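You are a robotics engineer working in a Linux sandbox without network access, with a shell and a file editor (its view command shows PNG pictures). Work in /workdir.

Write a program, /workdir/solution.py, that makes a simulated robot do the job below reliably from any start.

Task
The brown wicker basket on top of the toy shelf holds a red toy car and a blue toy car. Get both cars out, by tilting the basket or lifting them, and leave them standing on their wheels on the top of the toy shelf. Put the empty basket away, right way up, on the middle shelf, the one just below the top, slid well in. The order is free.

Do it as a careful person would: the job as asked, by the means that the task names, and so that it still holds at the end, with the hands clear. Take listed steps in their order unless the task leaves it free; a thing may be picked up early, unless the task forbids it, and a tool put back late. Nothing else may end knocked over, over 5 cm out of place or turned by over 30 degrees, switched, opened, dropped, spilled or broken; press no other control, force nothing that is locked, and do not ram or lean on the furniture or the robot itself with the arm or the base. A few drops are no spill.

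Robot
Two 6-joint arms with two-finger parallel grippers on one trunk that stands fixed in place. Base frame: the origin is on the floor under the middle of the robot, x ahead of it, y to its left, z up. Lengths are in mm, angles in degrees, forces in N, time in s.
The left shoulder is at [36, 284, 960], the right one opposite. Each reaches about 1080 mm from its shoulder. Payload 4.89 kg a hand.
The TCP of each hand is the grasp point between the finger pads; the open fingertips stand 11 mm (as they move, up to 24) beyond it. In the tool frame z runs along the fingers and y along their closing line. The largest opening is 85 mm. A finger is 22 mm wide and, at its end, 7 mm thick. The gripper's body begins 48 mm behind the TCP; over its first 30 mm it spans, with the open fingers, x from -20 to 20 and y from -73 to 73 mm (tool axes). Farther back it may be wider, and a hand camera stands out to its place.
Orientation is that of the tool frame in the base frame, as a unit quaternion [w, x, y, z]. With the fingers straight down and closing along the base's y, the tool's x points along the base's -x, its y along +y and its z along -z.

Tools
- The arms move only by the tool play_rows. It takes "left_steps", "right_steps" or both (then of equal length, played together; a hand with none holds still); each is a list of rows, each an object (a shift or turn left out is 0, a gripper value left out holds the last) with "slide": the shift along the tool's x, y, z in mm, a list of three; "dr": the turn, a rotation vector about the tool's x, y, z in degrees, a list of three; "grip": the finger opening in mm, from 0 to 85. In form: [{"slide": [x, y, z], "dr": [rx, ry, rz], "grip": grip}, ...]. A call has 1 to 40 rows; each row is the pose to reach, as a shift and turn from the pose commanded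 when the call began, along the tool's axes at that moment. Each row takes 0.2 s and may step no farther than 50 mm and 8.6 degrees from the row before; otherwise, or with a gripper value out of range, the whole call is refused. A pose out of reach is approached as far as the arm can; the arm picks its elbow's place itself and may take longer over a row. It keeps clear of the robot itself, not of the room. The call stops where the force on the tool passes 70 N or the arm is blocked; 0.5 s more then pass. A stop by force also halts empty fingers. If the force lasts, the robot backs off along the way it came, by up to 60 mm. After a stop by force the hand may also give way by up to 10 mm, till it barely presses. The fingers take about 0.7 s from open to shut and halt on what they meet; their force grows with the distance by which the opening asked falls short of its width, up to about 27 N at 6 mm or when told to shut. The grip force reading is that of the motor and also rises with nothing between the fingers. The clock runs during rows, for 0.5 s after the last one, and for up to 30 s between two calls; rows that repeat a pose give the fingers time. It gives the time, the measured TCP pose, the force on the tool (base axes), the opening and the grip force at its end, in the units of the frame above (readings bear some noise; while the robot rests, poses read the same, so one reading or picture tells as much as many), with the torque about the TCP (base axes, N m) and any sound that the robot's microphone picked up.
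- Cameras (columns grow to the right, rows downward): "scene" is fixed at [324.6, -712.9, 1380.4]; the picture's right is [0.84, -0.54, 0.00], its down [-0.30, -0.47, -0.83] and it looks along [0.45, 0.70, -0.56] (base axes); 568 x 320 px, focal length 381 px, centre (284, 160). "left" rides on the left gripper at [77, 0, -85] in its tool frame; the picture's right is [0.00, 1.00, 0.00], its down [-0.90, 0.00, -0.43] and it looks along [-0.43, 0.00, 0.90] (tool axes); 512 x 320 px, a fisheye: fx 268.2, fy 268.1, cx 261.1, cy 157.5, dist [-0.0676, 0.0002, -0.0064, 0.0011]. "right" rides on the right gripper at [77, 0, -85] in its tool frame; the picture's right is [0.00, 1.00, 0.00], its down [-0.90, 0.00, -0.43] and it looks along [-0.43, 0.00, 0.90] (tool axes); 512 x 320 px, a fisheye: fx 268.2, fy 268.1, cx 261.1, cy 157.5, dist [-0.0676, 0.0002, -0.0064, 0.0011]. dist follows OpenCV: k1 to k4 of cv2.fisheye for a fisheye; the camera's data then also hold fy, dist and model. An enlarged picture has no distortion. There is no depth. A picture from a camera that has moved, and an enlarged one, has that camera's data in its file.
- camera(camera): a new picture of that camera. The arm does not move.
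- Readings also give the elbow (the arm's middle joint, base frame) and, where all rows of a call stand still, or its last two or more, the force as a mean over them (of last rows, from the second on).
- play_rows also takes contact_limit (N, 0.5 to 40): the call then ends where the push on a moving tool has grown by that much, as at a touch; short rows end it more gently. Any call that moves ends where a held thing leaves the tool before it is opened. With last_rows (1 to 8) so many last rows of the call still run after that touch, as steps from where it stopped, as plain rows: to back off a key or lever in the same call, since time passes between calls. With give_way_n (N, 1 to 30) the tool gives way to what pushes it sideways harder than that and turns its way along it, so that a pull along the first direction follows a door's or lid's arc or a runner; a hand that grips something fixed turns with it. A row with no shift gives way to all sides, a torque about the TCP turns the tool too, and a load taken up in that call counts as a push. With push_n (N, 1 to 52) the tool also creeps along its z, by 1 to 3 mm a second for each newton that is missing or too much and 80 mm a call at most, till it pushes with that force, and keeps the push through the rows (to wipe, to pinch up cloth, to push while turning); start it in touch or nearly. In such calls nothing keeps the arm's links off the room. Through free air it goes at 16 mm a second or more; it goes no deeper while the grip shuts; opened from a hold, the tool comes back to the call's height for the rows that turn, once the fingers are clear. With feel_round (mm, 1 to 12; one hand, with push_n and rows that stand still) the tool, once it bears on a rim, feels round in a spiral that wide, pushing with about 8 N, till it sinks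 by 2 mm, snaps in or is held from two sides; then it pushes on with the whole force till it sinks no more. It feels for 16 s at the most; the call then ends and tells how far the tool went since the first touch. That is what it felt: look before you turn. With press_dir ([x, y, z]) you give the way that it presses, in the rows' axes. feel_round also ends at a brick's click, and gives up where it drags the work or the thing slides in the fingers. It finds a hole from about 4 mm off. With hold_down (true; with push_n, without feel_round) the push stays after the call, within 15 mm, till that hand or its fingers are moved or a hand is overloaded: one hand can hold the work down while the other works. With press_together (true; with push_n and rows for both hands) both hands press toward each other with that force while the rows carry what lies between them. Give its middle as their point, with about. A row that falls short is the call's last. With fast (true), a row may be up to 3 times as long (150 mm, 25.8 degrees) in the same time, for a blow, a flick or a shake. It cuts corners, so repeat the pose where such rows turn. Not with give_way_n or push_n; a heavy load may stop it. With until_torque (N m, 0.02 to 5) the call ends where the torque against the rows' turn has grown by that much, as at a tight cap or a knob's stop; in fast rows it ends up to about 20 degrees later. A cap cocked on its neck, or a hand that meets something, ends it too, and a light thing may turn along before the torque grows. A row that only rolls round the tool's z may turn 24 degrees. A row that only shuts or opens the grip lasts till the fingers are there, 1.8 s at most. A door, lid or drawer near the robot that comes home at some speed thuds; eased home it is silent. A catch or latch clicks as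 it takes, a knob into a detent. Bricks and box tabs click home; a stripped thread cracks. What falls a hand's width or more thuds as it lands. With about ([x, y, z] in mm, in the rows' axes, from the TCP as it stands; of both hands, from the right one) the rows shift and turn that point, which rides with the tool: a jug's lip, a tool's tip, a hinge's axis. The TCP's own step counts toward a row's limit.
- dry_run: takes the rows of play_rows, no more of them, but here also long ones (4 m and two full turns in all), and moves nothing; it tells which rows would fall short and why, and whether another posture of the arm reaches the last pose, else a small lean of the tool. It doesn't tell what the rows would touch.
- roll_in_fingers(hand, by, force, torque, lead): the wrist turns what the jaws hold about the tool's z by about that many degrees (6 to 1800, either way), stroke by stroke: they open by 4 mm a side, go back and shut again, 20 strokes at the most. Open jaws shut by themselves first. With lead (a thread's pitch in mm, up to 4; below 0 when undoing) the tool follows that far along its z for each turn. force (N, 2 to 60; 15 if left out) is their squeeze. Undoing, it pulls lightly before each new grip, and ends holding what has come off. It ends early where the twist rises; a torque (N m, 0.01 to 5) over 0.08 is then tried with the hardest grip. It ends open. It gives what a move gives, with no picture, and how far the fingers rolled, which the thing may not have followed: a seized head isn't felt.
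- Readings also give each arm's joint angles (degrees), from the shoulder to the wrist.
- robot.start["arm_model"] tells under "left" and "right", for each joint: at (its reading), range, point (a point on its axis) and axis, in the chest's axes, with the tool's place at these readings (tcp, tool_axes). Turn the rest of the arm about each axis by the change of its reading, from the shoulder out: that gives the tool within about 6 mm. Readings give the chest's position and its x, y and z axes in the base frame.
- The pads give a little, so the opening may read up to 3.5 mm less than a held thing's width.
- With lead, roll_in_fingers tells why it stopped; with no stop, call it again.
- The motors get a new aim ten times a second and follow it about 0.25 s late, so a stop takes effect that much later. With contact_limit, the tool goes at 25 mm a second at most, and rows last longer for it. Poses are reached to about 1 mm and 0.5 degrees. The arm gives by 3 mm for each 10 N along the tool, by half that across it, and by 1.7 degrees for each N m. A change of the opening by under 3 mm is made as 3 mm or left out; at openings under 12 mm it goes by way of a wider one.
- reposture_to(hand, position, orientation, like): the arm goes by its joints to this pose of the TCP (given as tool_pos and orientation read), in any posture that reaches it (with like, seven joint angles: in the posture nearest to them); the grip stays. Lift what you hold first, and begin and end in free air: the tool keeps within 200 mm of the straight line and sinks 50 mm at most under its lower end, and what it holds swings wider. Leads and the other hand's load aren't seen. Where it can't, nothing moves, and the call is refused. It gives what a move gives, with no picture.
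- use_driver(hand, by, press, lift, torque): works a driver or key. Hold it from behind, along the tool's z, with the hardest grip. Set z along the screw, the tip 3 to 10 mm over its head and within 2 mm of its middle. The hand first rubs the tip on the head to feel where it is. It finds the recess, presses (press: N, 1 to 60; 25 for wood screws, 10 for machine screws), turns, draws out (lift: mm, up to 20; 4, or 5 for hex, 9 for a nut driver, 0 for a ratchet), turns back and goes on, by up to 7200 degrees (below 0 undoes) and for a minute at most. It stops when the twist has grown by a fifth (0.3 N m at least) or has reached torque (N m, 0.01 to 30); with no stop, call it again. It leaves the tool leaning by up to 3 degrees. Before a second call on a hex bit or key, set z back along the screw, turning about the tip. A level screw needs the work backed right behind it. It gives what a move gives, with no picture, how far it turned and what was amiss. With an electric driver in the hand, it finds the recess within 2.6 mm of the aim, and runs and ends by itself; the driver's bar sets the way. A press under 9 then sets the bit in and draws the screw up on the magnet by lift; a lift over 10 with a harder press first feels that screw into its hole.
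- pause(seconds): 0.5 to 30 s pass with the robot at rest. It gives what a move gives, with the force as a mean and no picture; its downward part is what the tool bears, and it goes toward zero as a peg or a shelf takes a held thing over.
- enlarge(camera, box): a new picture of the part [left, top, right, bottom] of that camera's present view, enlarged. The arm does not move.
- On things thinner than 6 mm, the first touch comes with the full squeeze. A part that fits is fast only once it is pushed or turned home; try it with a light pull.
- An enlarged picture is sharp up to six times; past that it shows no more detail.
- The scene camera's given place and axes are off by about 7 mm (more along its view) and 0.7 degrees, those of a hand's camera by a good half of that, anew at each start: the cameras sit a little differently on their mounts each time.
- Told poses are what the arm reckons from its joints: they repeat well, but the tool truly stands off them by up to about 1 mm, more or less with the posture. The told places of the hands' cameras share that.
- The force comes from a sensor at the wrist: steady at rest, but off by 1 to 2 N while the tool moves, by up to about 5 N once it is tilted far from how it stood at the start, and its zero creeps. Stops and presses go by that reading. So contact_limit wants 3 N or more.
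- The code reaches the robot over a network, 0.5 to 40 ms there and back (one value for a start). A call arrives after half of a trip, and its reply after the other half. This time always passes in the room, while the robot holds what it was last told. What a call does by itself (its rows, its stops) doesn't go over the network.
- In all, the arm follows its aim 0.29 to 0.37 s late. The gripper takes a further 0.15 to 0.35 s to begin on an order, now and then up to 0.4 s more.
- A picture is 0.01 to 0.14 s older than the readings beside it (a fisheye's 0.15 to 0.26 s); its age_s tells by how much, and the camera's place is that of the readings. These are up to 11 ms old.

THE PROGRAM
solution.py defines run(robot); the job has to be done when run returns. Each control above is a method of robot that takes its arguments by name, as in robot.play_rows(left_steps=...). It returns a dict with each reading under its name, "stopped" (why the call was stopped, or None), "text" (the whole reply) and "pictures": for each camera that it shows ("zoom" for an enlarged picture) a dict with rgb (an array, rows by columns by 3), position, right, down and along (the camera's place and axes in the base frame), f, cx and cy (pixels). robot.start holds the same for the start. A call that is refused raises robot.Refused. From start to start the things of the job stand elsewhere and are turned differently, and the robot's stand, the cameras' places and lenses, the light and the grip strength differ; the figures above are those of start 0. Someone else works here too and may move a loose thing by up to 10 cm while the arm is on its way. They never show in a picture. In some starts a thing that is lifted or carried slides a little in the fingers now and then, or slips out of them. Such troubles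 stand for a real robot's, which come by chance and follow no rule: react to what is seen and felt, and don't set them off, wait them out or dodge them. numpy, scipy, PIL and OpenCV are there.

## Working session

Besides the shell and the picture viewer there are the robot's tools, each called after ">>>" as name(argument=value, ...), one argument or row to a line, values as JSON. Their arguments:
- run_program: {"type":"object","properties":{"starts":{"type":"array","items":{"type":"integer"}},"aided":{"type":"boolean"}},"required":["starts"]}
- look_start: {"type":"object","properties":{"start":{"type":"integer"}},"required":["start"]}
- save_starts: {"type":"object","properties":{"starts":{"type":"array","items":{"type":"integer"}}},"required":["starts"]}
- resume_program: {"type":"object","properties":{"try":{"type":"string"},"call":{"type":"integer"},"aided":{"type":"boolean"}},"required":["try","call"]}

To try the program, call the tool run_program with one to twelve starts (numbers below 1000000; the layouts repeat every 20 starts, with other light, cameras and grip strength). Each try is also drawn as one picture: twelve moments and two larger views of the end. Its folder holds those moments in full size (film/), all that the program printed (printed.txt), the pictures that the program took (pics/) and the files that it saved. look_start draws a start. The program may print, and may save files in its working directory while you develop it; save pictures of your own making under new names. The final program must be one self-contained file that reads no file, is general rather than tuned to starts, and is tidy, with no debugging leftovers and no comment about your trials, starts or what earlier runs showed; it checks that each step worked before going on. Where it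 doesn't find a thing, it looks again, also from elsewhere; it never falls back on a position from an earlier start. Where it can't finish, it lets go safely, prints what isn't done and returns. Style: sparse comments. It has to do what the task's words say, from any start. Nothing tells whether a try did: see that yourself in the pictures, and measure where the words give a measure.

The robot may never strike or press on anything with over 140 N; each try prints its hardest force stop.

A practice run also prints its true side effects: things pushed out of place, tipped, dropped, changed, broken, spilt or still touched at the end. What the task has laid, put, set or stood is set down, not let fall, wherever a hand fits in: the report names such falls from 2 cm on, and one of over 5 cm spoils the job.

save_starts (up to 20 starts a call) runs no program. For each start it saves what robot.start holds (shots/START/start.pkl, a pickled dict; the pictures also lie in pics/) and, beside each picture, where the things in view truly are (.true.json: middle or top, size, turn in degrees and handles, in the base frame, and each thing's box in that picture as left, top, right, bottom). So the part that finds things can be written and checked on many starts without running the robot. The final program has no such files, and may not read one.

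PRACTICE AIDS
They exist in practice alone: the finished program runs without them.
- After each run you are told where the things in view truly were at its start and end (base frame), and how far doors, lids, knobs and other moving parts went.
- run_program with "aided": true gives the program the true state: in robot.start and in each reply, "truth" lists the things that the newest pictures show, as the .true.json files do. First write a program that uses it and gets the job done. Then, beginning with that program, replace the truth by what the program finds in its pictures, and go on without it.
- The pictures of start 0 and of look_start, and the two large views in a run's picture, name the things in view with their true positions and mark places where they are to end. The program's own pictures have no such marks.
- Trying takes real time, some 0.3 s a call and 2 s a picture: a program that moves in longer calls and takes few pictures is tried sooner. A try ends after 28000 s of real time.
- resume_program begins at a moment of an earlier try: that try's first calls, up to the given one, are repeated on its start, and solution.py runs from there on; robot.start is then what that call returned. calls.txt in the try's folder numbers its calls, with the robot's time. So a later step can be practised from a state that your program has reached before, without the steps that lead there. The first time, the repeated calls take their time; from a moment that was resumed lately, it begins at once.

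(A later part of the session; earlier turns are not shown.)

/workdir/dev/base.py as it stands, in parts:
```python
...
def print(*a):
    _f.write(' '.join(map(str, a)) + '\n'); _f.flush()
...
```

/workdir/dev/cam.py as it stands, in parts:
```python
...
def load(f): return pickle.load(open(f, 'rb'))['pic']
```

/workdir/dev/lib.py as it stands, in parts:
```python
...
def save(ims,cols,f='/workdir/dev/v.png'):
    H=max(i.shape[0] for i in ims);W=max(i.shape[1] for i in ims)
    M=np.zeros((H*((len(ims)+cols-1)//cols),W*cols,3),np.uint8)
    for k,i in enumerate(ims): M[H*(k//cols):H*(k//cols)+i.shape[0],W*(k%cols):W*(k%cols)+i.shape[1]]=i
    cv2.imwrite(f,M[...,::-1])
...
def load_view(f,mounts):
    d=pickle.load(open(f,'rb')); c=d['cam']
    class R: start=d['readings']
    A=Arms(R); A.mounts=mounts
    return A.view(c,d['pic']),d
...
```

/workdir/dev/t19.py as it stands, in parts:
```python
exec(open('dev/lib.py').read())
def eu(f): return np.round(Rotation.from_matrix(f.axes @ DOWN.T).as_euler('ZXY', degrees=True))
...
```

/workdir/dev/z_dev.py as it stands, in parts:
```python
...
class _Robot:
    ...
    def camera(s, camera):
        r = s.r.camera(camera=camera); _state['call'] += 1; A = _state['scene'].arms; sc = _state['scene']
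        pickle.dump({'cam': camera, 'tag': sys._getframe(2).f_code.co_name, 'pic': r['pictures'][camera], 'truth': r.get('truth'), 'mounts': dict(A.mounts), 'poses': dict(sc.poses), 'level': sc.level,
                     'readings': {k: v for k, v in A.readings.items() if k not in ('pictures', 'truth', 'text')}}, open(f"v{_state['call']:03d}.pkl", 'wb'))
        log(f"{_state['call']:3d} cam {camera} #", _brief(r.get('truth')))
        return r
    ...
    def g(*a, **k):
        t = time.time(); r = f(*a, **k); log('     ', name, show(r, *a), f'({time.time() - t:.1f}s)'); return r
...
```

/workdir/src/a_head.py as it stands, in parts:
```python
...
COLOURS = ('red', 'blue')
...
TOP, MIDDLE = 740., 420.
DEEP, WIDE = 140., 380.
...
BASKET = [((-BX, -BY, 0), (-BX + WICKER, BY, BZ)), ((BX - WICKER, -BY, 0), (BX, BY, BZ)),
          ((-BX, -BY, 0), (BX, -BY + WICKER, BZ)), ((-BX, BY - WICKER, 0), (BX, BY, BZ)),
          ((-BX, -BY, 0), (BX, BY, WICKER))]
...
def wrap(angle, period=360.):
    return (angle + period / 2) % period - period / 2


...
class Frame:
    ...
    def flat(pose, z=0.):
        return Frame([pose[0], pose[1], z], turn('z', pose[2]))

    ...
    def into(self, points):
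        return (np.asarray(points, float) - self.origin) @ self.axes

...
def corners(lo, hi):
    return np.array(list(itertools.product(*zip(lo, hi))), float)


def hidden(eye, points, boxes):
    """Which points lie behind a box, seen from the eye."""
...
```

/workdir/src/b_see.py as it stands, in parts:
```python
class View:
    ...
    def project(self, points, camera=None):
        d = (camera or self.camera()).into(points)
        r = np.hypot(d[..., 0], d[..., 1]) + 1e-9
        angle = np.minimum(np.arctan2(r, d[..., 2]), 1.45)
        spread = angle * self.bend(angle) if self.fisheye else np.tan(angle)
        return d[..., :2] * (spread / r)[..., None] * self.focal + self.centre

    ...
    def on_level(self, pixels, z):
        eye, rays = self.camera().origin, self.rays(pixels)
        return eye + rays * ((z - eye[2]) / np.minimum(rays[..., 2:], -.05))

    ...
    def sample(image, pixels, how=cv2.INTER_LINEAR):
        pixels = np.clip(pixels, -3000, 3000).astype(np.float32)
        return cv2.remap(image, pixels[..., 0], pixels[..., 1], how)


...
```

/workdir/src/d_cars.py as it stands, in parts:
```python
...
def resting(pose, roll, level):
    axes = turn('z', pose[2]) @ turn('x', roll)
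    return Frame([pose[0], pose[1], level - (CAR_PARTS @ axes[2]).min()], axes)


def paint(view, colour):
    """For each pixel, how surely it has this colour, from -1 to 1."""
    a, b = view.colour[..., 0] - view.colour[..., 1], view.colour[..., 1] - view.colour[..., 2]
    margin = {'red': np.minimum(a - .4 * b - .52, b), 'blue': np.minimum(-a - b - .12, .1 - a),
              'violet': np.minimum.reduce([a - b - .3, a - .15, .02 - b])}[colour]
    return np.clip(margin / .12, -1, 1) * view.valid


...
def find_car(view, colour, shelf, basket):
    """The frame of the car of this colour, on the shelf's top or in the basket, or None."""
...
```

View /workdir/runs/013_start2/film.png

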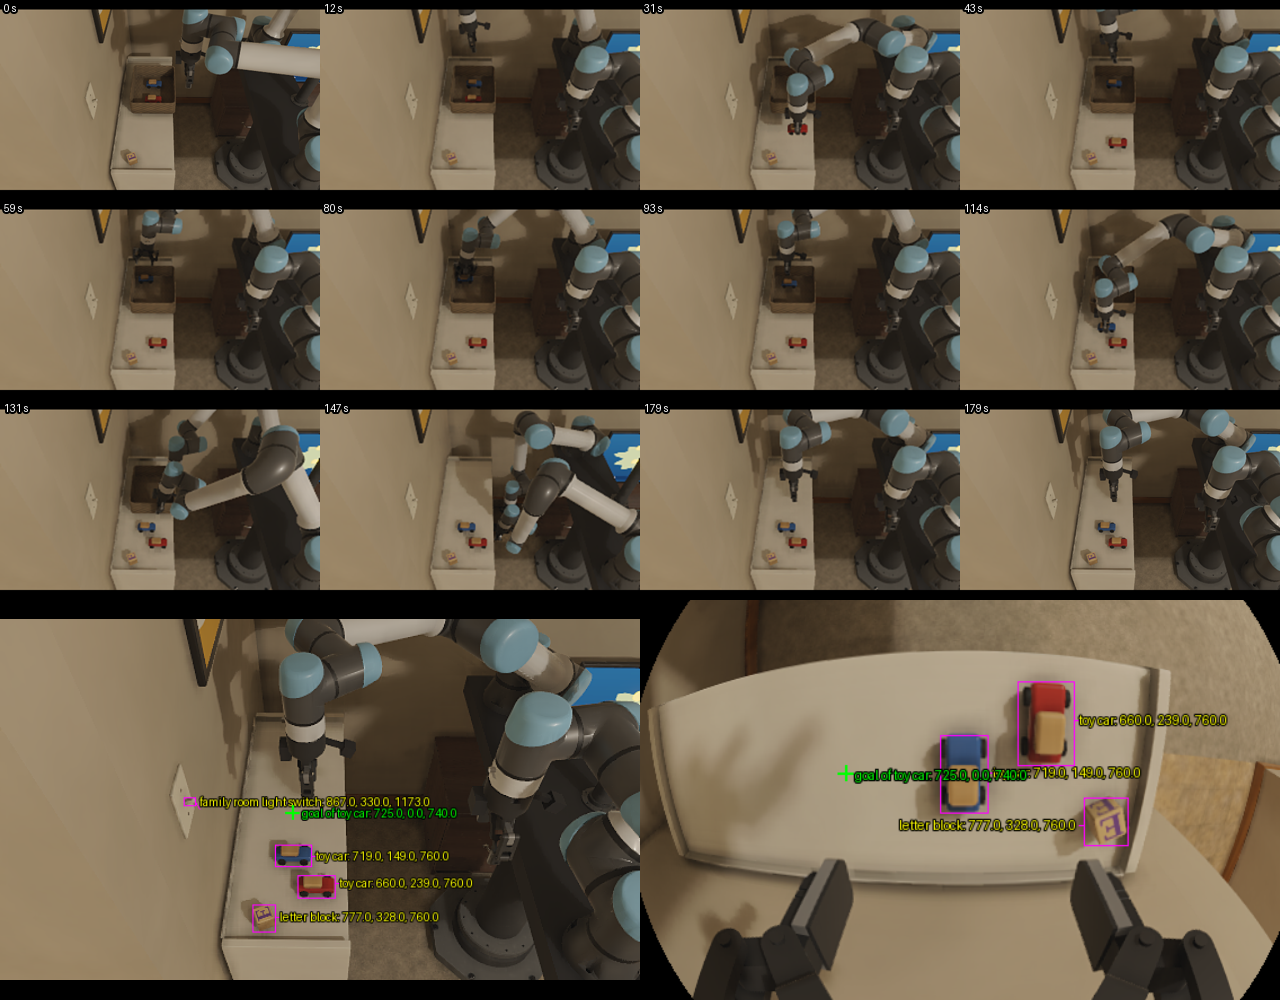

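>>> run_program(
  starts=[1,3,4,5,6,7,8,11,21,24,25,27],
  aided=true,
)

```text
start 1: the program ran to its end; ended at 176 s after 108 calls; force stops 0; side effects: none; picture: runs/014_start1/film.png
truly, at the start (base frame, mm): toy car middle [752.0, -68.0, 766.0], turned -45.0 degrees; toy shelf top shelf top [760.0, -18.0, 740.0], turned -45.0 degrees; toy car middle [837.0, -153.0, 766.0], turned -45.0 degrees; apple basket middle [795.0, -110.0, 785.0], turned 45.0 degrees; toy shelf second shelf top [760.0, -18.0, 420.0], turned -45.0 degrees; letter block middle [559.0, 245.0, 760.0], turned -22.0 degrees
truly, at the end (base frame, mm): toy car middle [647.0, 81.0, 760.0], turned -44.0 degrees; toy shelf top shelf top [760.0, -18.0, 740.0], turned -45.0 degrees; toy car middle [582.0, 145.0, 760.0], turned -44.0 degrees; apple basket middle [860.0, -88.0, 465.0], turned 45.0 degrees; toy shelf second shelf top [760.0, -18.0, 420.0], turned -45.0 degrees; letter block middle [559.0, 245.0, 760.0], turned -22.0 degrees
Done: both cars stand on the top, the basket is on the middle shelf.

start 3: the program ran to its end; ended at 136 s after 79 calls; force stops 0; side effects: none; picture: runs/014_start3/film.png
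truly, at the start (base frame, mm): toy car middle [720.0, -166.0, 766.0], turned -90.0 degrees; toy shelf top shelf top [725.0, -100.0, 740.0], turned -90.0 degrees; toy car middle [720.0, -286.0, 766.0], turned -90.0 degrees; apple basket middle [720.0, -226.0, 785.0], turned 0.0 degrees; letter block middle [806.0, 192.0, 760.0], turned -67.0 degrees; family room light switch middle [867.0, 230.0, 1173.0], turned to 25.0 degrees (shut -25.0, open 25.0)
truly, at the end (base frame, mm): toy car middle [718.0, 9.0, 760.0], turned -90.0 degrees; toy shelf top shelf top [725.0, -100.0, 740.0], turned -90.0 degrees; toy car middle [718.0, 99.0, 760.0], turned -90.0 degrees; apple basket middle [746.0, -134.0, 465.0], turned 0.0 degrees; toy shelf second shelf top [725.0, -100.0, 420.0], turned -90.0 degrees; family room light switch middle [867.0, 230.0, 1173.0], turned to 25.0 degrees (shut -25.0, open 25.0); letter block middle [806.0, 192.0, 760.0], turned -67.0 degrees
truly, parts that move: family room light switch turns from -25 (shut) to 25 (open) degrees: 25 at the start, 25 to 25 on the way, 25 at the end
Done: both cars stand on the top, the basket is on the middle shelf.

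start 4: the program ran to its end; ended at 72 s after 48 calls; force stops 0; side effects: toy car tipped; toy car on the floor; toy car was dropped, not set down; picture: runs/014_start4/film.png
truly, at the start (base frame, mm): toy car middle [720.0, -174.0, 766.0], turned -90.0 degrees; toy shelf top shelf top [725.0, 0.0, 740.0], turned -90.0 degrees; toy car middle [720.0, -294.0, 766.0], turned -90.0 degrees; apple basket middle [720.0, -234.0, 785.0], turned 0.0 degrees; letter block middle [806.0, 183.0, 760.0], turned -67.0 degrees
truly, at the end (base frame, mm): toy car middle [183.0, -236.0, 23.0], turned 79.0 degrees; toy shelf top shelf top [725.0, 0.0, 740.0], turned -90.0 degrees; toy car middle [717.0, 90.0, 760.0], turned -90.0 degrees; apple basket middle [720.0, -234.0, 785.0], turned 0.0 degrees; toy shelf second shelf top [725.0, 0.0, 420.0], turned -90.0 degrees; letter block middle [806.0, 183.0, 760.0], turned -67.0 degrees
Not done: the red car was not found.

start 5: the program ran to its end; ended at 191 s after 124 calls; force stops 0; side effects: none; picture: runs/014_start5/film.png
truly, at the start (base frame, mm): toy car middle [720.0, -156.0, 766.0], turned -90.0 degrees; toy shelf top shelf top [725.0, -50.0, 740.0], turned -90.0 degrees; toy car middle [720.0, -276.0, 766.0], turned -90.0 degrees; apple basket middle [720.0, -216.0, 785.0], turned 0.0 degrees; toy shelf second shelf top [725.0, -50.0, 420.0], turned -90.0 degrees; letter block middle [806.0, 202.0, 760.0], turned -67.0 degrees
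truly, at the end (base frame, mm): toy car middle [654.0, -129.0, 766.0], turned -90.0 degrees; toy car middle [714.0, 110.0, 760.0], turned -90.0 degrees; apple basket middle [720.0, -216.0, 785.0], turned 0.0 degrees; toy shelf second shelf top [725.0, -50.0, 420.0], turned -90.0 degrees; letter block middle [806.0, 202.0, 760.0], turned -67.0 degrees
Not done: the cars would not stay where they were put.

start 6: the program ran to its end; ended at 226 s after 141 calls; force stops 0; side effects: none; picture: runs/014_start6/film.png
truly, at the start (base frame, mm): toy car middle [720.0, -216.0, 766.0], turned -90.0 degrees; toy shelf top shelf top [725.0, -50.0, 740.0], turned -90.0 degrees; toy car middle [720.0, -336.0, 766.0], turned -90.0 degrees; apple basket middle [720.0, -276.0, 785.0], turned 0.0 degrees; family room light switch middle [867.0, 280.0, 1173.0], turned to 25.0 degrees (shut -25.0, open 25.0); letter block middle [806.0, 142.0, 760.0], turned -67.0 degrees
truly, at the end (base frame, mm): toy car middle [759.0, -166.0, 766.0], turned -91.0 degrees; toy shelf top shelf top [725.0, -50.0, 740.0], turned -90.0 degrees; toy car middle [718.0, 48.0, 760.0], turned -90.0 degrees; apple basket middle [720.0, -276.0, 785.0], turned 0.0 degrees; toy shelf second shelf top [725.0, -50.0, 420.0], turned -90.0 degrees; letter block middle [806.0, 142.0, 760.0], turned -67.0 degrees
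truly, parts that move: family room light switch turns from -25 (shut) to 25 (open) degrees: 25 at the start, 25 to 25 on the way, 25 at the end
Not done: the cars would not stay where they were put.

start 7: the program ran to its end; ended at 236 s after 144 calls; force stops 0; side effects: none; picture: runs/014_start7/film.png
truly, at the start (base frame, mm): toy car middle [720.0, -169.0, 766.0], turned -90.0 degrees; toy shelf top shelf top [725.0, -50.0, 740.0], turned -90.0 degrees; toy car middle [720.0, -289.0, 766.0], turned -90.0 degrees; apple basket middle [720.0, -229.0, 785.0], turned 0.0 degrees; toy shelf second shelf top [725.0, -50.0, 420.0], turned -90.0 degrees; letter block middle [806.0, 189.0, 760.0], turned -67.0 degrees
truly, at the end (base frame, mm): toy car middle [663.0, -125.0, 766.0], turned -88.0 degrees; toy shelf top shelf top [725.0, -50.0, 740.0], turned -90.0 degrees; toy car middle [716.0, 98.0, 760.0], turned -90.0 degrees; apple basket middle [720.0, -229.0, 785.0], turned 0.0 degrees; toy shelf second shelf top [725.0, -50.0, 420.0], turned -90.0 degrees; letter block middle [806.0, 189.0, 760.0], turned -67.0 degrees
Not done: the cars would not stay where they were put.

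start 8: the program ran to its end; ended at 162 s after 97 calls; force stops 0; side effects: none; picture: runs/014_start8/film.png
truly, at the start (base frame, mm): toy car middle [720.0, -159.0, 766.0], turned -90.0 degrees; toy shelf top shelf top [725.0, -50.0, 740.0], turned -90.0 degrees; toy car middle [720.0, -279.0, 766.0], turned -90.0 degrees; apple basket middle [720.0, -219.0, 785.0], turned 0.0 degrees; family room light switch middle [867.0, 280.0, 1173.0], turned to 25.0 degrees (shut -25.0, open 25.0); letter block middle [806.0, 199.0, 760.0], turned -67.0 degrees
truly, at the end (base frame, mm): toy car middle [719.0, 109.0, 760.0], turned -90.0 degrees; toy shelf top shelf top [725.0, -50.0, 740.0], turned -90.0 degrees; toy car middle [718.0, 20.0, 760.0], turned -89.0 degrees; apple basket middle [746.0, -163.0, 465.0], turned 0.0 degrees; letter block middle [806.0, 199.0, 760.0], turned -67.0 degrees; family room light switch middle [867.0, 280.0, 1173.0], turned to 25.0 degrees (shut -25.0, open 25.0)
truly, parts that move: family room light switch turns from -25 (shut) to 25 (open) degrees: 25 at the start, 25 to 25 on the way, 25 at the end
Done: both cars stand on the top, the basket is on the middle shelf.

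start 11: the program ran to its end; ended at 132 s after 79 calls; force stops 0; side effects: none; picture: runs/014_start11/film.png
truly, at the start (base frame, mm): toy car middle [820.0, 0.0, 766.0], turned -45.0 degrees; toy shelf top shelf top [831.0, 53.0, 740.0], turned -45.0 degrees; toy car middle [905.0, -85.0, 766.0], turned -45.0 degrees; apple basket middle [863.0, -42.0, 785.0], turned 45.0 degrees; toy shelf second shelf top [831.0, 53.0, 420.0], turned -45.0 degrees; letter block middle [628.0, 314.0, 760.0], turned -22.0 degrees
truly, at the end (base frame, mm): toy car middle [655.0, 214.0, 760.0], turned -45.0 degrees; toy shelf top shelf top [831.0, 53.0, 740.0], turned -45.0 degrees; toy car middle [719.0, 150.0, 760.0], turned -45.0 degrees; apple basket middle [925.0, -13.0, 465.0], turned 45.0 degrees; toy shelf second shelf top [831.0, 53.0, 420.0], turned -45.0 degrees; letter block middle [628.0, 314.0, 760.0], turned -22.0 degrees
Done: both cars stand on the top, the basket is on the middle shelf.

start 21: the program ran to its end; ended at 138 s after 79 calls; force stops 0; side effects: none; picture: runs/014_start21/film.png
truly, at the start (base frame, mm): toy car middle [752.0, -68.0, 766.0], turned -45.0 degrees; toy shelf top shelf top [760.0, -17.0, 740.0], turned -45.0 degrees; toy car middle [837.0, -152.0, 766.0], turned -45.0 degrees; apple basket middle [795.0, -110.0, 785.0], turned 45.0 degrees; toy shelf second shelf top [760.0, -17.0, 420.0], turned -45.0 degrees; letter block middle [559.0, 246.0, 760.0], turned -22.0 degrees
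truly, at the end (base frame, mm): toy car middle [591.0, 138.0, 760.0], turned -45.0 degrees; toy shelf top shelf top [760.0, -17.0, 740.0], turned -45.0 degrees; toy car middle [653.0, 73.0, 760.0], turned -45.0 degrees; apple basket middle [850.0, -80.0, 465.0], turned 45.0 degrees; letter block middle [559.0, 246.0, 760.0], turned -22.0 degrees
Done: both cars stand on the top, the basket is on the middle shelf.

start 24: the program ran to its end; ended at 184 s after 110 calls; force stops 0; side effects: none; picture: runs/014_start24/film.png
truly, at the start (base frame, mm): toy car middle [720.0, -174.0, 766.0], turned -90.0 degrees; toy shelf top shelf top [725.0, 0.0, 740.0], turned -90.0 degrees; toy car middle [720.0, -294.0, 766.0], turned -90.0 degrees; apple basket middle [720.0, -234.0, 785.0], turned 0.0 degrees; toy shelf second shelf top [725.0, 0.0, 420.0], turned -90.0 degrees; family room light switch middle [867.0, 330.0, 1173.0], turned to 25.0 degrees (shut -25.0, open 25.0); letter block middle [806.0, 183.0, 760.0], turned -67.0 degrees
truly, at the end (base frame, mm): toy car middle [721.0, -1.0, 760.0], turned -91.0 degrees; toy shelf top shelf top [725.0, 0.0, 740.0], turned -90.0 degrees; toy car middle [717.0, 90.0, 760.0], turned -89.0 degrees; apple basket middle [746.0, -111.0, 465.0], turned 0.0 degrees; letter block middle [806.0, 183.0, 760.0], turned -67.0 degrees; family room light switch middle [867.0, 330.0, 1173.0], turned to 25.0 degrees (shut -25.0, open 25.0)
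truly, parts that move: family room light switch turns from -25 (shut) to 25 (open) degrees: 25 at the start, 25 to 25 on the way, 25 at the end
Done: both cars stand on the top, the basket is on the middle shelf.

start 25: the program ran to its end; ended at 174 s after 107 calls; force stops 0; side effects: none; picture: runs/014_start25/film.png
truly, at the start (base frame, mm): toy car middle [720.0, -156.0, 766.0], turned -90.0 degrees; toy shelf top shelf top [725.0, -50.0, 740.0], turned -90.0 degrees; toy car middle [720.0, -276.0, 766.0], turned -90.0 degrees; apple basket middle [720.0, -216.0, 785.0], turned 0.0 degrees; family room light switch middle [867.0, 280.0, 1173.0], turned to 25.0 degrees (shut -25.0, open 25.0); letter block middle [806.0, 202.0, 760.0], turned -67.0 degrees
truly, at the end (base frame, mm): toy car middle [720.0, 20.0, 760.0], turned -90.0 degrees; toy shelf top shelf top [725.0, -50.0, 740.0], turned -90.0 degrees; toy car middle [717.0, 110.0, 760.0], turned -90.0 degrees; apple basket middle [746.0, -159.0, 465.0], turned 0.0 degrees; family room light switch middle [867.0, 280.0, 1173.0], turned to 25.0 degrees (shut -25.0, open 25.0); letter block middle [806.0, 202.0, 760.0], turned -67.0 degrees
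truly, parts that move: family room light switch turns from -25 (shut) to 25 (open) degrees: 25 at the start, 25 to 25 on the way, 25 at the end
Done: both cars stand on the top, the basket is on the middle shelf.

start 27: the program ran to its end; ended at 156 s after 98 calls; force stops 0; side effects: none; picture: runs/014_start27/film.png
truly, at the start (base frame, mm): toy car middle [720.0, -169.0, 766.0], turned -90.0 degrees; toy shelf top shelf top [725.0, -50.0, 740.0], turned -90.0 degrees; toy car middle [720.0, -289.0, 766.0], turned -90.0 degrees; apple basket middle [720.0, -229.0, 785.0], turned 0.0 degrees; family room light switch middle [867.0, 280.0, 1173.0], turned to 25.0 degrees (shut -25.0, open 25.0); letter block middle [806.0, 189.0, 760.0], turned -67.0 degrees
truly, at the end (base frame, mm): toy car middle [718.0, 16.0, 760.0], turned -89.0 degrees; toy shelf top shelf top [725.0, -50.0, 740.0], turned -90.0 degrees; toy car middle [716.0, 100.0, 760.0], turned -90.0 degrees; apple basket middle [746.0, -81.0, 465.0], turned 0.0 degrees; toy shelf second shelf top [725.0, -50.0, 420.0], turned -90.0 degrees; letter block middle [806.0, 189.0, 760.0], turned -67.0 degrees; family room light switch middle [867.0, 280.0, 1173.0], turned to 25.0 degrees (shut -25.0, open 25.0)
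truly, parts that move: family room light switch turns from -25 (shut) to 25 (open) degrees: 25 at the start, 25 to 25 on the way, 25 at the end
Done: both cars stand on the top, the basket is on the middle shelf.
```

```bash
cd /workdir && sed -n '12,200p' runs/014_start4/log.txt | sed 's/; basket.*//' | cut -c1-150; echo; for s in 5 6 7; do echo == $s; grep -E 'plan|find_car|stopped|cam' runs/014_start$s/log.txt | sed 's/; basket.*//' | cut -c1-130 | sed -n '20,48p'; done
```

```text
      find_car red [  -8 -175  766] -179 roll 0 (0.3s)
      find_car blue [  -7 -295  766] 179 roll 0 (0.3s)
      plan blue right cost 1.5 o 64 firm True [  -7 -295  772] [-1.  0.  0.] (2.2s)
  8 play r t17 [  -7 -296  890] F [0 0 0] o 64.5 0 
  9 play r t20 [  -7 -296  822] F [0 0 0] o 64.0 0 
 10 cam right # car [  -5 -173  766] 180 t0; car [  -5 -293  766] 180 t0
      find_car blue [  -8 -294  766] 180 roll 0 (0.2s)
 11 play r t22 [  -8 -294  794] F [0 0 0] o 64.0 0 
 12 cam right # car [  -5 -173  766] 180 t0; car [  -5 -293  766] 180 t0
      find_car blue [  -7 -294  766] 180 roll 0 (0.2s)
 13 play r t24 [  -7 -294  773] F [0 0 1] o 64.0 0 
 14 cam right # car [  -5 -173  766] 180 t0; car [  -5 -293  766] 180 t0
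      find_car blue [  -6 -294  766] 180 roll 0 (0.2s)
 15 play r t26 [  -7 -294  773] F [0 0 0] o 38.0 21 
      carry_path [-10  90 760] 180 roll 0 (0.0s)
 16 play r t31 [-10  91 887] F [ 0 -1  0] o 38.0 20 
 17 cam right # car [  -5 -173  766] 180 t0; car [ -8  91 880] 180 t0
 18 play r t32 [-10  90 887] F [ 0 -1  0] o 38.0 21 
 19 play r t34 [-10  90 812] F [0 0 0] o 38.0 21 
 20 play r t36 [-10  91 767] F [-1  0  1] o 38.0 21 stopped in row 6 (right hand): the force on the tool changed by as much as 
 21 play r t38 [-10  90 767] F [0 0 0] o 54.0 0 
 22 play r t40 [-10  90 890] F [0 0 0] o 54.0 0 
 23 cam right # car [  -5 -173  766] 180 t0; car [ -8  91 760] 180 t0
      find_car blue [-10  90 760] 179 roll 0 (0.1s)
 24 play r t43 [ -24 -236 1025] F [ 0 -1  0] o 85.3 0 
 25 cam right # car [  -5 -173  766] 180 t0; car [ -8  91 760] 180 t0
      best_fit basket [  -5 -237    0] -0 roll 0 0.71 (0.2s)
      find_car red [ -10 -176  766] 180 roll 0 (0.1s)
      plan red right cost 1.5 o 64 firm True [ -10 -176  772] [-0.  0.  0.] (0.9s)
 26 play r t46 [ -10 -176  890] F [0 0 0] o 64.0 0 
 27 play r t50 [ -10 -176  823] F [0 0 0] o 64.0 0 
 28 cam right # car [  -5 -173  766] 180 t0; car [ -8  91 760] 180 t0
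      find_car red [  -9 -174  766] 180 roll 0 (0.2s)
 29 play r t51 [ -10 -174  795] F [0 0 0] o 64.0 0 
 30 cam right # car [  -5 -173  766] 180 t0; car [ -8  91 760] 180 t0
      find_car red [  -8 -174  766] 180 roll 0 (0.1s)
 31 play r t53 [  -9 -174  773] F [0 0 0] o 64.0 0 
 32 cam right # car [  -5 -173  766] 180 t0; car [ -8  91 760] 180 t0
      find_car red [  -8 -173  766] 180 roll 0 (0.3s)
 33 play r t56 [  -9 -174  773] F [0 0 1] o 38.0 21 
      carry_path [-10   0 760] 180 roll 0 (0.0s)
 34 play r t59 [-11   0 887] F [ 0 -1  0] o 3.6 2 stopped in row 13 (right hand): the held thing left the tool; the commanded
 35 play r t61 [-11   0 886] F [ 0 -1  0] o 54.0 0 
 36 play r t62 [-11   0 937] F [0 0 0] o 54.0 0 
 37 cam right # car [-542 -235   23] -11 t115; car [ -8  91 760] 180 t0
      find_car red None (0.0s)
 38 play r t64 [ -27 -174 1024] F [0 0 0] o 85.3 0 
 39 cam right # car [-542 -235   23] -11 t115; car [ -8  91 760] 180 t0
      find_car red None (0.0s)
 40 play r t67 [ -95  200 1012] F [0 0 0] o 85.3 0 
 41 cam right # car [-542 -235   23] -11 t115; car [ -8  91 760] 180 t0
      find_car red None (0.1s)
 42 play r t70 [ -39 -201 1024] F [0 0 0] o 85.3 0 
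 43 cam right # car [-542 -235   23] -11 t115; car [ -8  91 760] 180 t0
      find_car red None (0.0s)
 44 play r t72 [ -39    0 1024] F [ 0 -1  0] o 85.3 0 
 45 cam right # car [-542 -235   23] -11 t115; car [ -8  91 760] 180 t0
      find_car red None (0.0s)
END car [-542 -235   23] -11 t115; car [ -8  91 760] 180 t0

== 5
 24 cam right # car [-71 -79 766] 180 t0; car [ -11 -239  766] 115 t0
      find_car red [-76 -79 766] -179 roll 0 (0.2s)
 28 cam right # car [-71 -79 766] 180 t0; car [ -11 -239  766] 115 t0
      find_car red [-75 -80 766] 180 roll 0 (0.1s)
      find_car blue [ -12 -239  766] 116 roll 0 (0.1s)
      plan blue right cost 1.5 o 64 firm True [ -12 -239  772] [-64.   0.   0.] (1.8s)
 31 cam right # car [-71 -79 766] 180 t0; car [ -11 -239  766] 115 t0
      find_car blue [ -13 -239  766] 115 roll 0 (0.2s)
 33 cam right # car [-71 -79 766] 180 t0; car [ -11 -239  766] 115 t0
      find_car blue [ -12 -240  766] 115 roll 0 (0.2s)
 35 cam right # car [-71 -79 766] 180 t0; car [ -11 -239  766] 115 t0
      find_car blue [ -13 -240  766] 115 roll 0 (0.2s)
 38 cam right # car [-71 -79 766] 180 t0; car [-10 160 871] 180 t1
 41 play r t69 [-10 160 778] F [0 0 0] o 38.0 27 stopped in row 5 (right hand): the force on the tool changed by as much as 
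 44 cam right # car [-71 -79 766] 180 t0; car [-10 160 760] 180 t0
      find_car blue [-13 160 760] 179 roll 0 (0.1s)
 46 cam right # car [-71 -79 766] 180 t0; car [-10 160 760] 180 t0
      find_car red [-75 -81 766] -179 roll 0 (0.1s)
      plan red right cost 9.4 o 64 firm True [-75 -88 779] [ 1. 18. -0.] (1.1s)
 49 cam right # car [-71 -79 766] 180 t0; car [-10 160 760] 180 t0
      find_car red None (0.0s)
 53 cam right # car [-71 -79 766] 180 t0; car [-10 160 760] 180 t0
      find_car red [-76 -81 766] -177 roll 0 (0.1s)
      plan red right cost 12.4 o 54 firm True [-75 -88 779] [ 3. 18.  0.] (1.0s)
 56 cam right # car [-71 -79 766] 180 t0; car [-10 160 760] 180 t0
      find_car red None (0.0s)
 60 cam right # car [-71 -79 766] 180 t0; car [-10 160 760] 180 t0
      find_car red [-75 -80 766] -179 roll 0 (0.1s)
      plan red right cost 9.4 o 64 firm True [-75 -87 779] [ 1. 18. -0.] (1.1s)
== 6
 28 cam right # car [  33 -115  766] 179 t0; car [ -7  99 760] 180 t0
      find_car red [  35 -115  766] -179 roll 0 (0.2s)
 32 cam right # car [  33 -115  766] 179 t0; car [ -7  99 760] 180 t0
      find_car red [  31 -116  766] -179 roll 0 (0.1s)
      plan red right cost 27.2 o 62 firm False [  41 -116  800] [-89.   9.  -0.] (1.2s)
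 35 cam right # car [  33 -115  766] 179 t0; car [ -7  99 760] 180 t0
      find_car red [  31 -114  766] 178 roll 0 (0.2s)
 37 cam right # car [  33 -115  766] 179 t0; car [ -7  99 760] 180 t0
      find_car red None (0.0s)
 41 cam right # car [  33 -115  766] 179 t0; car [ -7  99 760] 180 t0
      find_car red [  31 -117  766] -179 roll 0 (0.1s)
      plan red right cost 27.2 o 62 firm False [  41 -117  800] [-89.   9.  -0.] (1.1s)
 44 cam right # car [  33 -115  766] 179 t0; car [ -7  99 760] 180 t0
      find_car red [  30 -114  766] 177 roll 0 (0.2s)
 46 cam right # car [  33 -115  766] 179 t0; car [ -7  99 760] 180 t0
      find_car red None (0.0s)
 50 cam right # car [  33 -115  766] 179 t0; car [ -7  99 760] 180 t0
      find_car red [  30 -117  766] -179 roll 0 (0.1s)
      plan red right cost 27.2 o 62 firm False [  40 -117  800] [-89.   9.  -0.] (1.2s)
 53 cam right # car [  33 -115  766] 179 t0; car [ -7  99 760] 180 t0
      find_car red [  30 -114  766] 178 roll 0 (0.2s)
 55 cam right # car [  33 -115  766] 179 t0; car [ -7  99 760] 180 t0
      find_car red None (0.1s)
 59 cam right # car [  33 -115  766] 179 t0; car [ -7  99 760] 180 t0
      find_car red [  31 -117  766] -177 roll 0 (0.1s)
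      plan red right cost 27.2 o 62 firm False [  41 -117  800] [-87.   9.   0.] (1.1s)
 62 cam right # car [  33 -115  766] 179 t0; car [ -7  99 760] 180 t0
      find_car red [  31 -114  766] 178 roll 0 (0.2s)
 64 cam right # car [  33 -115  766] 179 t0; car [ -7  99 760] 180 t0
== 7
 24 cam right # car [-62 -75 766] -178 t0; car [ -12 -221  766] 172 t0
      find_car red [-65 -74 766] -178 roll 0 (0.2s)
 28 cam right # car [-62 -75 766] -178 t0; car [ -12 -221  766] 172 t0
      find_car red [-65 -75 766] -178 roll 0 (0.1s)
      find_car blue [ -14 -221  766] 170 roll 0 (0.1s)
      plan blue right cost 1.5 o 64 firm True [ -14 -221  772] [-10.   0.   0.] (2.3s)
 31 cam right # car [-62 -75 766] -178 t0; car [ -12 -221  766] 172 t0
      find_car blue [ -13 -220  766] 172 roll 0 (0.2s)
 33 cam right # car [-62 -75 766] -178 t0; car [ -12 -221  766] 172 t0
      find_car blue [ -13 -220  766] 172 roll 0 (0.2s)
 35 cam right # car [-62 -75 766] -178 t0; car [ -12 -221  766] 172 t0
      find_car blue [ -12 -220  766] 172 roll 0 (0.3s)
 37 play r t66 [-11 150 887] F [0 0 0] o 26.7 0 stopped in row 21 (right hand): the held thing left the tool; the commanded
 40 cam right # car [-62 -75 766] -178 t0; car [ -9 139 760] -160 t0
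      find_car blue [-12 138 760] -165 roll 0 (0.1s)
 42 cam right # car [-62 -75 766] -178 t0; car [ -9 139 760] -160 t0
      find_car red [-64 -77 766] -178 roll 0 (0.1s)
      find_car blue [-11 138 760] -155 roll 0 (0.1s)
 44 cam right # car [-62 -75 766] -178 t0; car [ -9 139 760] -160 t0
      find_car blue [-13 140 760] -162 roll 0 (0.1s)
      plan blue right cost 1.5 o 64 firm True [-13 140 766] [18.  0.  0.] (1.8s)
 47 cam right # car [-62 -75 766] -178 t0; car [ -9 139 760] -160 t0
      find_car blue [-11 139 760] -162 roll 0 (0.2s)
 49 cam right # car [-62 -75 766] -178 t0; car [ -9 139 760] -160 t0
      find_car blue [-12 139 760] -161 roll 0 (0.2s)
 51 cam right # car [-62 -75 766] -178 t0; car [ -9 139 760] -160 t0
      find_car blue [ -9 140 760] -160 roll 0 (0.2s)
 54 cam right # car [-62 -75 766] -178 t0; car [-10 148 760] 179 t0
 56 play r t93 [-10 149 792] F [0 0 0] o 32.0 41 stopped in row 2 (right hand): the force on the tool changed by as much as 
```

```bash
cd /workdir && ls runs/014_start4 runs/014_start4/film | head -70; sed -n '30,40p' runs/014_start4/calls.txt | cut -c1-400; python3 -c "
import pickle
d=pickle.load(open('shots/0/start.pkl','rb'))
for j in d['arm_model']['right']['joints'] if 'joints' in d['arm_model']['right'] else d['arm_model']['right'].items(): print(j)
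"
```

```text
runs/014_start4:
calls.txt
film
film.png
log.txt
pics
printed.txt
solution.py
start.pkl
v002.pkl
v004.pkl
v007.pkl
v010.pkl
v012.pkl
v014.pkl
v017.pkl
v023.pkl
v025.pkl
v028.pkl
v030.pkl
v032.pkl
v037.pkl
v039.pkl
v041.pkl
v043.pkl
v045.pkl

runs/014_start4/film:
00_0s.png
01_6s.png
02_17s.png
03_22s.png
04_31s.png
05_36s.png
06_49s.png
07_56s.png
08_61s.png
09_67s.png
10_72s.png
11_72s.png
30 51.4 s camera
31 53.2 s play_rows
32 53.2 s camera
33 55.5 s play_rows
34 59.2 s play_rows
35 60.8 s play_rows
36 62.1 s play_rows
37 62.1 s camera
38 64.1 s play_rows
39 64.1 s camera
40 67.1 s play_rows
('at', [8.18, 8.11, 0.0, 89.67, 97.77, 90.0, 8.17])
('range', [[-170.0, 170.0], [-95.0, 112.0], [0.0, 0.0], [2.0, 164.0], [-66.0, 273.0], [-170.0, 170.0], [-175.0, 175.0]])
('point', [[60.0, -420.0, 0.0], [40.4, -283.4, 0.0], [40.4, -283.4, 0.0], [118.3, -404.5, 420.8], [502.8, -349.3, 367.7], [484.7, -223.6, 367.7], [583.7, -209.4, 267.7]])
('axis', [[0.0, 0.0, 1.0], [-0.1422, 0.9898, 0.0], [0.0, 0.0, 0.0], [-0.1422, 0.9898, 0.0], [0.1422, -0.9898, 0.0], [-0.9898, -0.1422, 0.0001], [-0.0001, 0.0, -1.0]])
('slides', [False, False, False, False, False, False, False])
('tcp', [583.7, -209.4, 125.6])
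('tool_axes', [[-1.0, -0.0001, 0.0001], [-0.0001, 1.0, 0.0], [-0.0001, 0.0, -1.0]])
```

View /workdir/runs/014_start4/film.png

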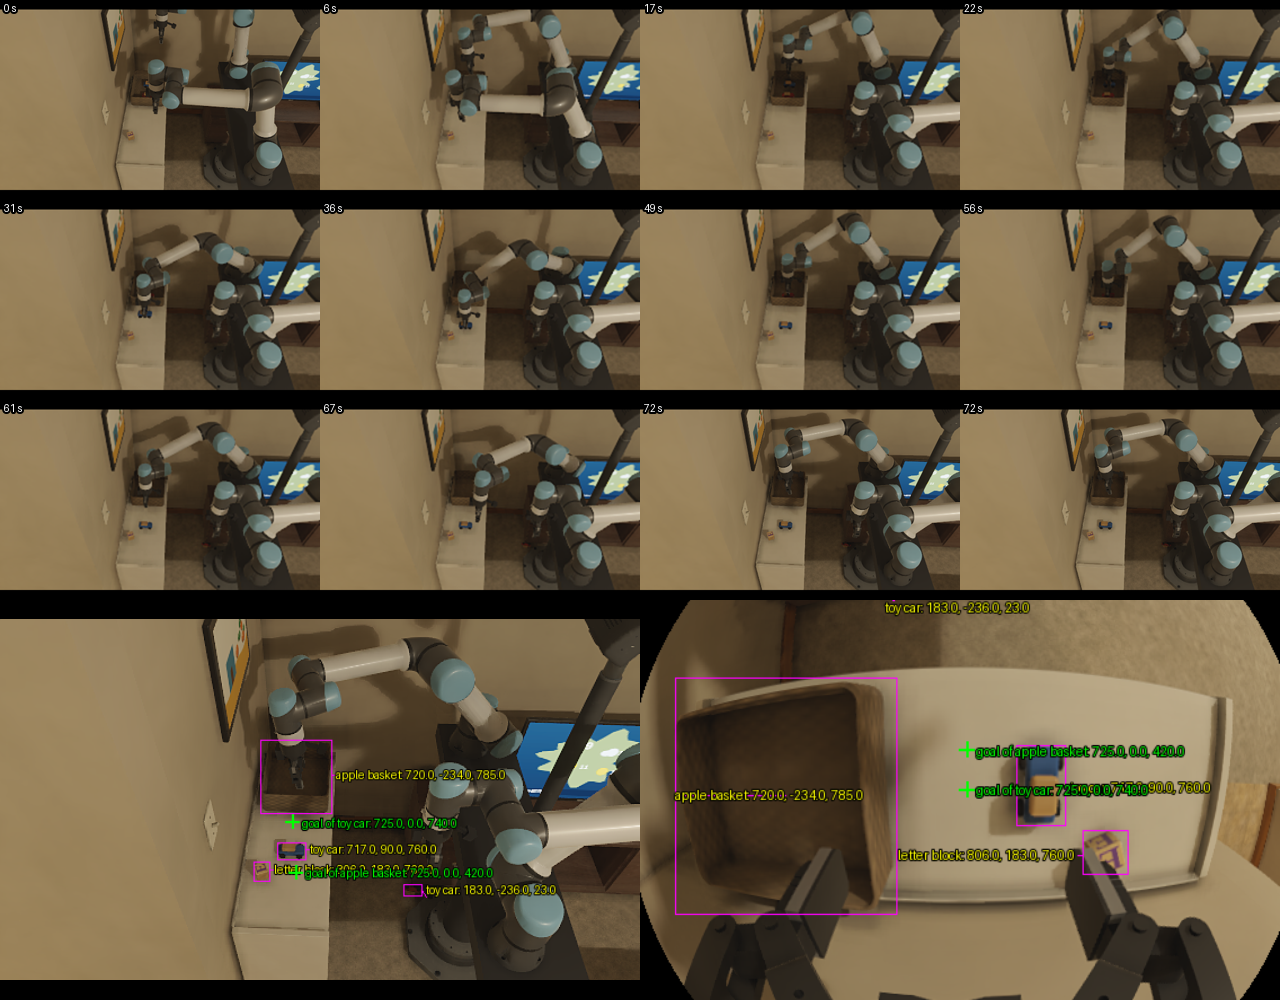

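```bash
cd /workdir && grep -B2 'red None' runs/014_start7/log.txt | head -3 | cut -c1-120; cat > dev/sv.py <<'E'
# show views: sv.py cols run/vNNN ...
exec(open('dev/lib.py').read())
import sys
ims=[]
for a in sys.argv[2:]:
    r,n=a.split(':'); d=pickle.load(open(f'runs/{r}/v{int(n):03d}.pkl','rb'))
    im=(255*(d['pic']['rgb']/255.)**.7).astype(np.uint8).copy(); cv2.putText(im,a,(4,14),0,.45,(255,255,0)); ims.append(im)
save(ims,int(sys.argv[1]))
E
n=$(grep -B1 'red None' runs/014_start7/log.txt | head -1 | awk '{print $1}'); python3 dev/sv.py 2 014_start5:49 014_start6:35 014_start6:37 014_start7:$n
```

```text
 65 play r t108 [-47 -74 821] F [0 0 1] o 62.0 0 
 66 cam right # car [-62 -75 766] -178 t0; car [-10 148 760] -180 t0; basket [  -5 -179  785] 0 t0
      find_car red None (0.0s)
```

View /workdir/dev/v.png

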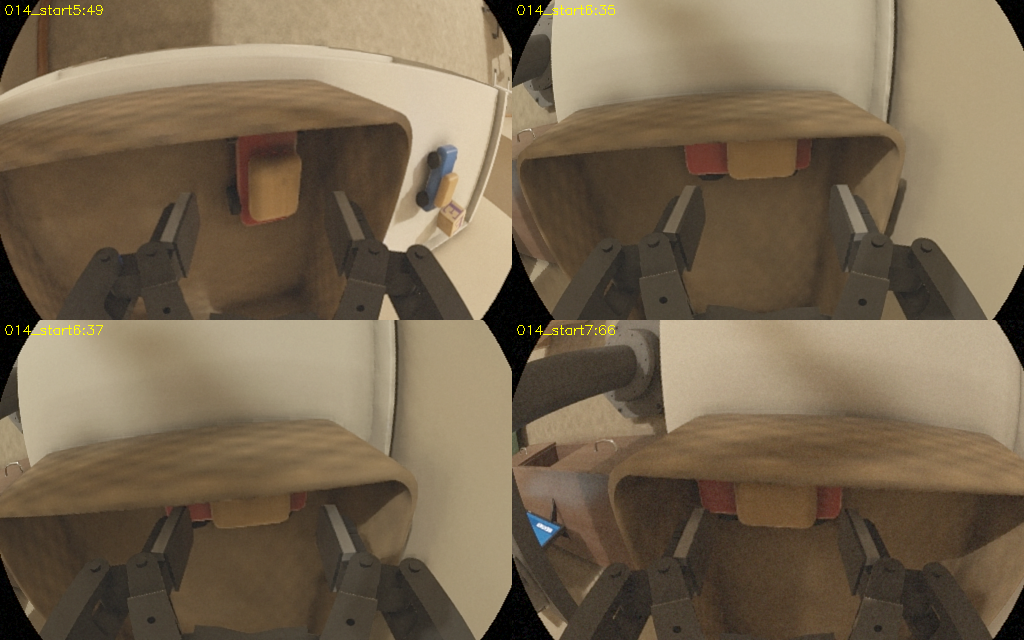

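```bash
cd /workdir && cat > dev/t21.py <<'E'
exec(open('dev/lib.py').read())
import sys
def cars_of(T):
    out=[]
    for t in T or []:
        if t['name'].endswith('car') and t['tilt']<3: out.append(resting([*t['centre'][:2],t['yaw']-90],0,t['centre'][2]-20))
    return out
for r in sorted(glob.glob(sys.argv[1])):
    rows={'red':[],'blue':[],'bg':[]}
    for f in sorted(glob.glob(r+'/v*.pkl')):
        d=pickle.load(open(f,'rb')); v,_=load_view(f,d['mounts'])
        if 'basket' not in d['poses'] or d['level']!=TOP: continue
        B=Frame.flat(d['poses']['basket'],TOP); S=Frame.flat(d['poses']['shelf'])
        a,b=v.colour[...,0]-v.colour[...,1],v.colour[...,1]-v.colour[...,2]
        pl=v.on_level(v.pixels,TOP+25); bg=(abs(S.into(pl)[...,:2])<[DEEP+30,WIDE+20]).all(-1)&(v.valid>0)
        for c in cars_of(d['truth']):
            m=np.zeros_like(v.valid); cv2.fillConvexPoly(m,cv2.convexHull(np.clip(v.project(c.out(corners((-55,-35,-25),(55,35,28)))),-3000,3000).astype(np.int32)),1); bg&=m==0
            P=c.out([(x,y,6) for x in range(20,40,3) for y in range(-12,13,3)]); P=P[~hidden(B.into(v.camera().origin),B.into(P),BASKET[:4])]
            if len(P)<30: continue
            px=v.project(P)[None]; ok=v.sample(v.valid,px,cv2.INTER_NEAREST)[0]>0
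            if ok.sum()<30: continue
            A,Bb=np.median(v.sample(a,px)[0][ok]),np.median(v.sample(b,px)[0][ok])
            rows['red' if A>.2 else 'blue'].append((A,Bb,A-.4*Bb,-A-Bb))
        s=(a-.4*b)[bg&(b>0)]; rows['bg'].append((np.median(s),np.percentile(s,99),np.percentile(s,99.8),np.percentile((-a-b)[bg],99.8)))
    R={k:np.array(x) for k,x in rows.items()}
    np.set_printoptions(precision=2)
    print(r[5:],'red',np.percentile(R['red'][:,2],[0,20,50]),'ab',np.median(R['red'][:,:2],0),'bg',R['bg'][:,:3].max(0),'blue',np.percentile(R['blue'][:,3],[0,20,50]),'bg %.2f'%R['bg'][:,3].max())
E
python3 dev/t21.py 'runs/01[34]_*'
```

```text
013_start0 red [0.54 0.88 0.98] ab [1.11 0.33] bg [0.12 0.18 0.29] blue [-0.08  0.47  0.56] bg -0.27
013_start2 red [0.76 0.91 0.99] ab [1.08 0.25] bg [0.15 0.22 0.24] blue [0.24 0.32 0.43] bg 0.77
014_start1 red [0.8  0.92 0.96] ab [1.07 0.28] bg [0.14 0.18 0.28] blue [0.35 0.58 0.65] bg -0.22
014_start11 red [0.58 0.9  1.  ] ab [1.12 0.28] bg [0.14 0.18 0.27] blue [0.04 0.53 0.6 ] bg 0.78
014_start21 red [0.68 0.88 0.92] ab [1.04 0.31] bg [0.11 0.17 0.22] blue [0.31 0.48 0.5 ] bg -0.01
014_start24 red [0.59 0.83 0.98] ab [1.11 0.31] bg [0.14 0.19 0.26] blue [0.23 0.39 0.48] bg -0.22
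014_start25 red [0.83 0.86 0.96] ab [1.08 0.3 ] bg [0.15 0.19 0.27] blue [0.32 0.35 0.46] bg -0.26
014_start27 red [0.65 0.81 0.99] ab [1.11 0.3 ] bg [0.13 1.17 1.21] blue [0.33 0.47 0.51] bg 0.77
014_start3 red [0.71 0.78 0.9 ] ab [1.03 0.34] bg [0.09 0.19 0.22] blue [0.3  0.5  0.52] bg -0.12
014_start4 red [0.77 0.81 0.85] ab [0.96 0.28] bg [0.11 0.18 0.21] blue [0.44 0.57 0.59] bg -0.24
014_start5 red [0.6  0.61 0.63] ab [0.73 0.26] bg [0.14 0.2  0.29] blue [0.28 0.39 0.43] bg -0.24
014_start6 red [0.67 0.7  0.73] ab [0.85 0.28] bg [0.11 0.16 0.23] blue [0.31 0.48 0.51] bg -0.26
014_start7 red [0.58 0.6  0.62] ab [0.72 0.26] bg [0.15 0.23 0.29] blue [0.26 0.42 0.45] bg -0.27
014_start8 red [0.11 0.87 0.98] ab [1.11 0.3 ] bg [0.13 0.19 0.25] blue [0.32 0.35 0.51] bg -0.25
```

```bash
cd /workdir && nproc && cat > dev/t22.py <<'E'
# car accuracy on saved views
exec(open('dev/lib.py').read())
import sys, multiprocessing
if len(sys.argv)>2: exec(sys.argv[2])
def job(f):
    d=pickle.load(open(f,'rb')); out=[]
    if 'basket' not in d['poses'] or not d['truth'] or d['tag'] in('put','push'): return out
    v,_=load_view(f,d['mounts']); B=Frame.flat(d['poses']['basket'],TOP) if d['level']==TOP else None; S=Frame.flat(d['poses']['shelf'])
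    T=[t for t in d['truth'] if t['name'].endswith('car') and t['centre'][2]>700]
    F={c:find_car(v,c,S,B) for c in COLOURS}
    for t in T:
        p=np.array(t['centre'])
        if abs(S.axes[:,1]@(p-v.camera().origin))>160 or (d['tag']=='take' and np.linalg.norm(p-v.tool.origin)>100): continue
        c=min(COLOURS,key=lambda c:1e9 if F[c] is None else np.linalg.norm(F[c].origin-p)); g=F[c]
        if g is None or np.linalg.norm(g.origin-p)>60: out.append((f,d['tag'],99,99,t['tilt'],-1)); continue
        out.append((f,d['tag'],np.linalg.norm((g.origin-p)[:2]),abs(wrap(g.yaw-t['yaw']+90)),t['tilt'],np.degrees(np.arccos(g.axes[2,2]))))
    return out
with multiprocessing.Pool() as P: R=sum(P.map(job,sorted(sum((glob.glob(g+'/v*.pkl') for g in sys.argv[1].split()),[]))),[])
for tag in sorted({r[1] for r in R}):
    E=np.array([r[2:4] for r in R if r[1]==tag and r[2]<99]); print(tag,len(E),'pos',np.percentile(E[:,0],[50,90,99,100]),'yaw',np.percentile(E[:,1],[50,90,99,100]))
bad=[r for r in R if r[2]>7 or r[3]>8 or abs(r[4]-r[5])>20]; print(len(bad),'bad')
last=None
for r in bad:
    k=(r[0].split('/')[1],r[2]==99)
    if k!=last or r[2]<99: print(r[0][5:-4],r[1],*np.round(r[2:]))
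    last=k
E
python3 dev/t22.py 'runs/01[34]_*'; sed -i 's/a - .4 \* b - .52/a - .4 * b - .42/' src/d_cars.py;  python3 dev/t22.py 'runs/01[34]_*'
```

```text
2
look_down 141 pos [3.  4.7 5.6 5.9] yaw [1. 3. 5. 5.]
run 52 pos [2.5 3.5 4.6 4.8] yaw [1. 2. 4. 5.]
take 139 pos [ 2.   4.  21.2 53.9] yaw [  0.   2. 178. 179.]
37 bad
013_start2/v035 take 4.0 11.0 0.0 0.0
014_start24/v064 take 54.0 2.0 0.0 0.0
014_start27/v050 take 99 99 0 -1
014_start5/v049 take 99 99 0 -1
014_start6/v037 take 99 99 0 -1
014_start7/v066 take 99 99 0 -1
014_start7/v091 take 20.0 178.0 0.0 0.0
014_start7/v098 take 99 99 0 -1
014_start7/v121 take 21.0 178.0 0.0 0.0
014_start7/v130 take 21.0 179.0 0.0 0.0
014_start7/v139 take 99 99 0 -1
look_down 141 pos [2.8 4.7 5.3 5.4] yaw [1. 3. 5. 5.]
run 52 pos [2.5 3.5 4.4 4.5] yaw [1. 2. 4. 5.]
take 157 pos [ 2.2  4.   4.8 53.6] yaw [ 0.  2.  3. 11.]
16 bad
013_start2/v035 take 4.0 11.0 0.0 0.0
014_start24/v064 take 54.0 2.0 0.0 0.0
014_start27/v050 take 99 99 0 -1
014_start6/v037 take 99 99 0 -1
```

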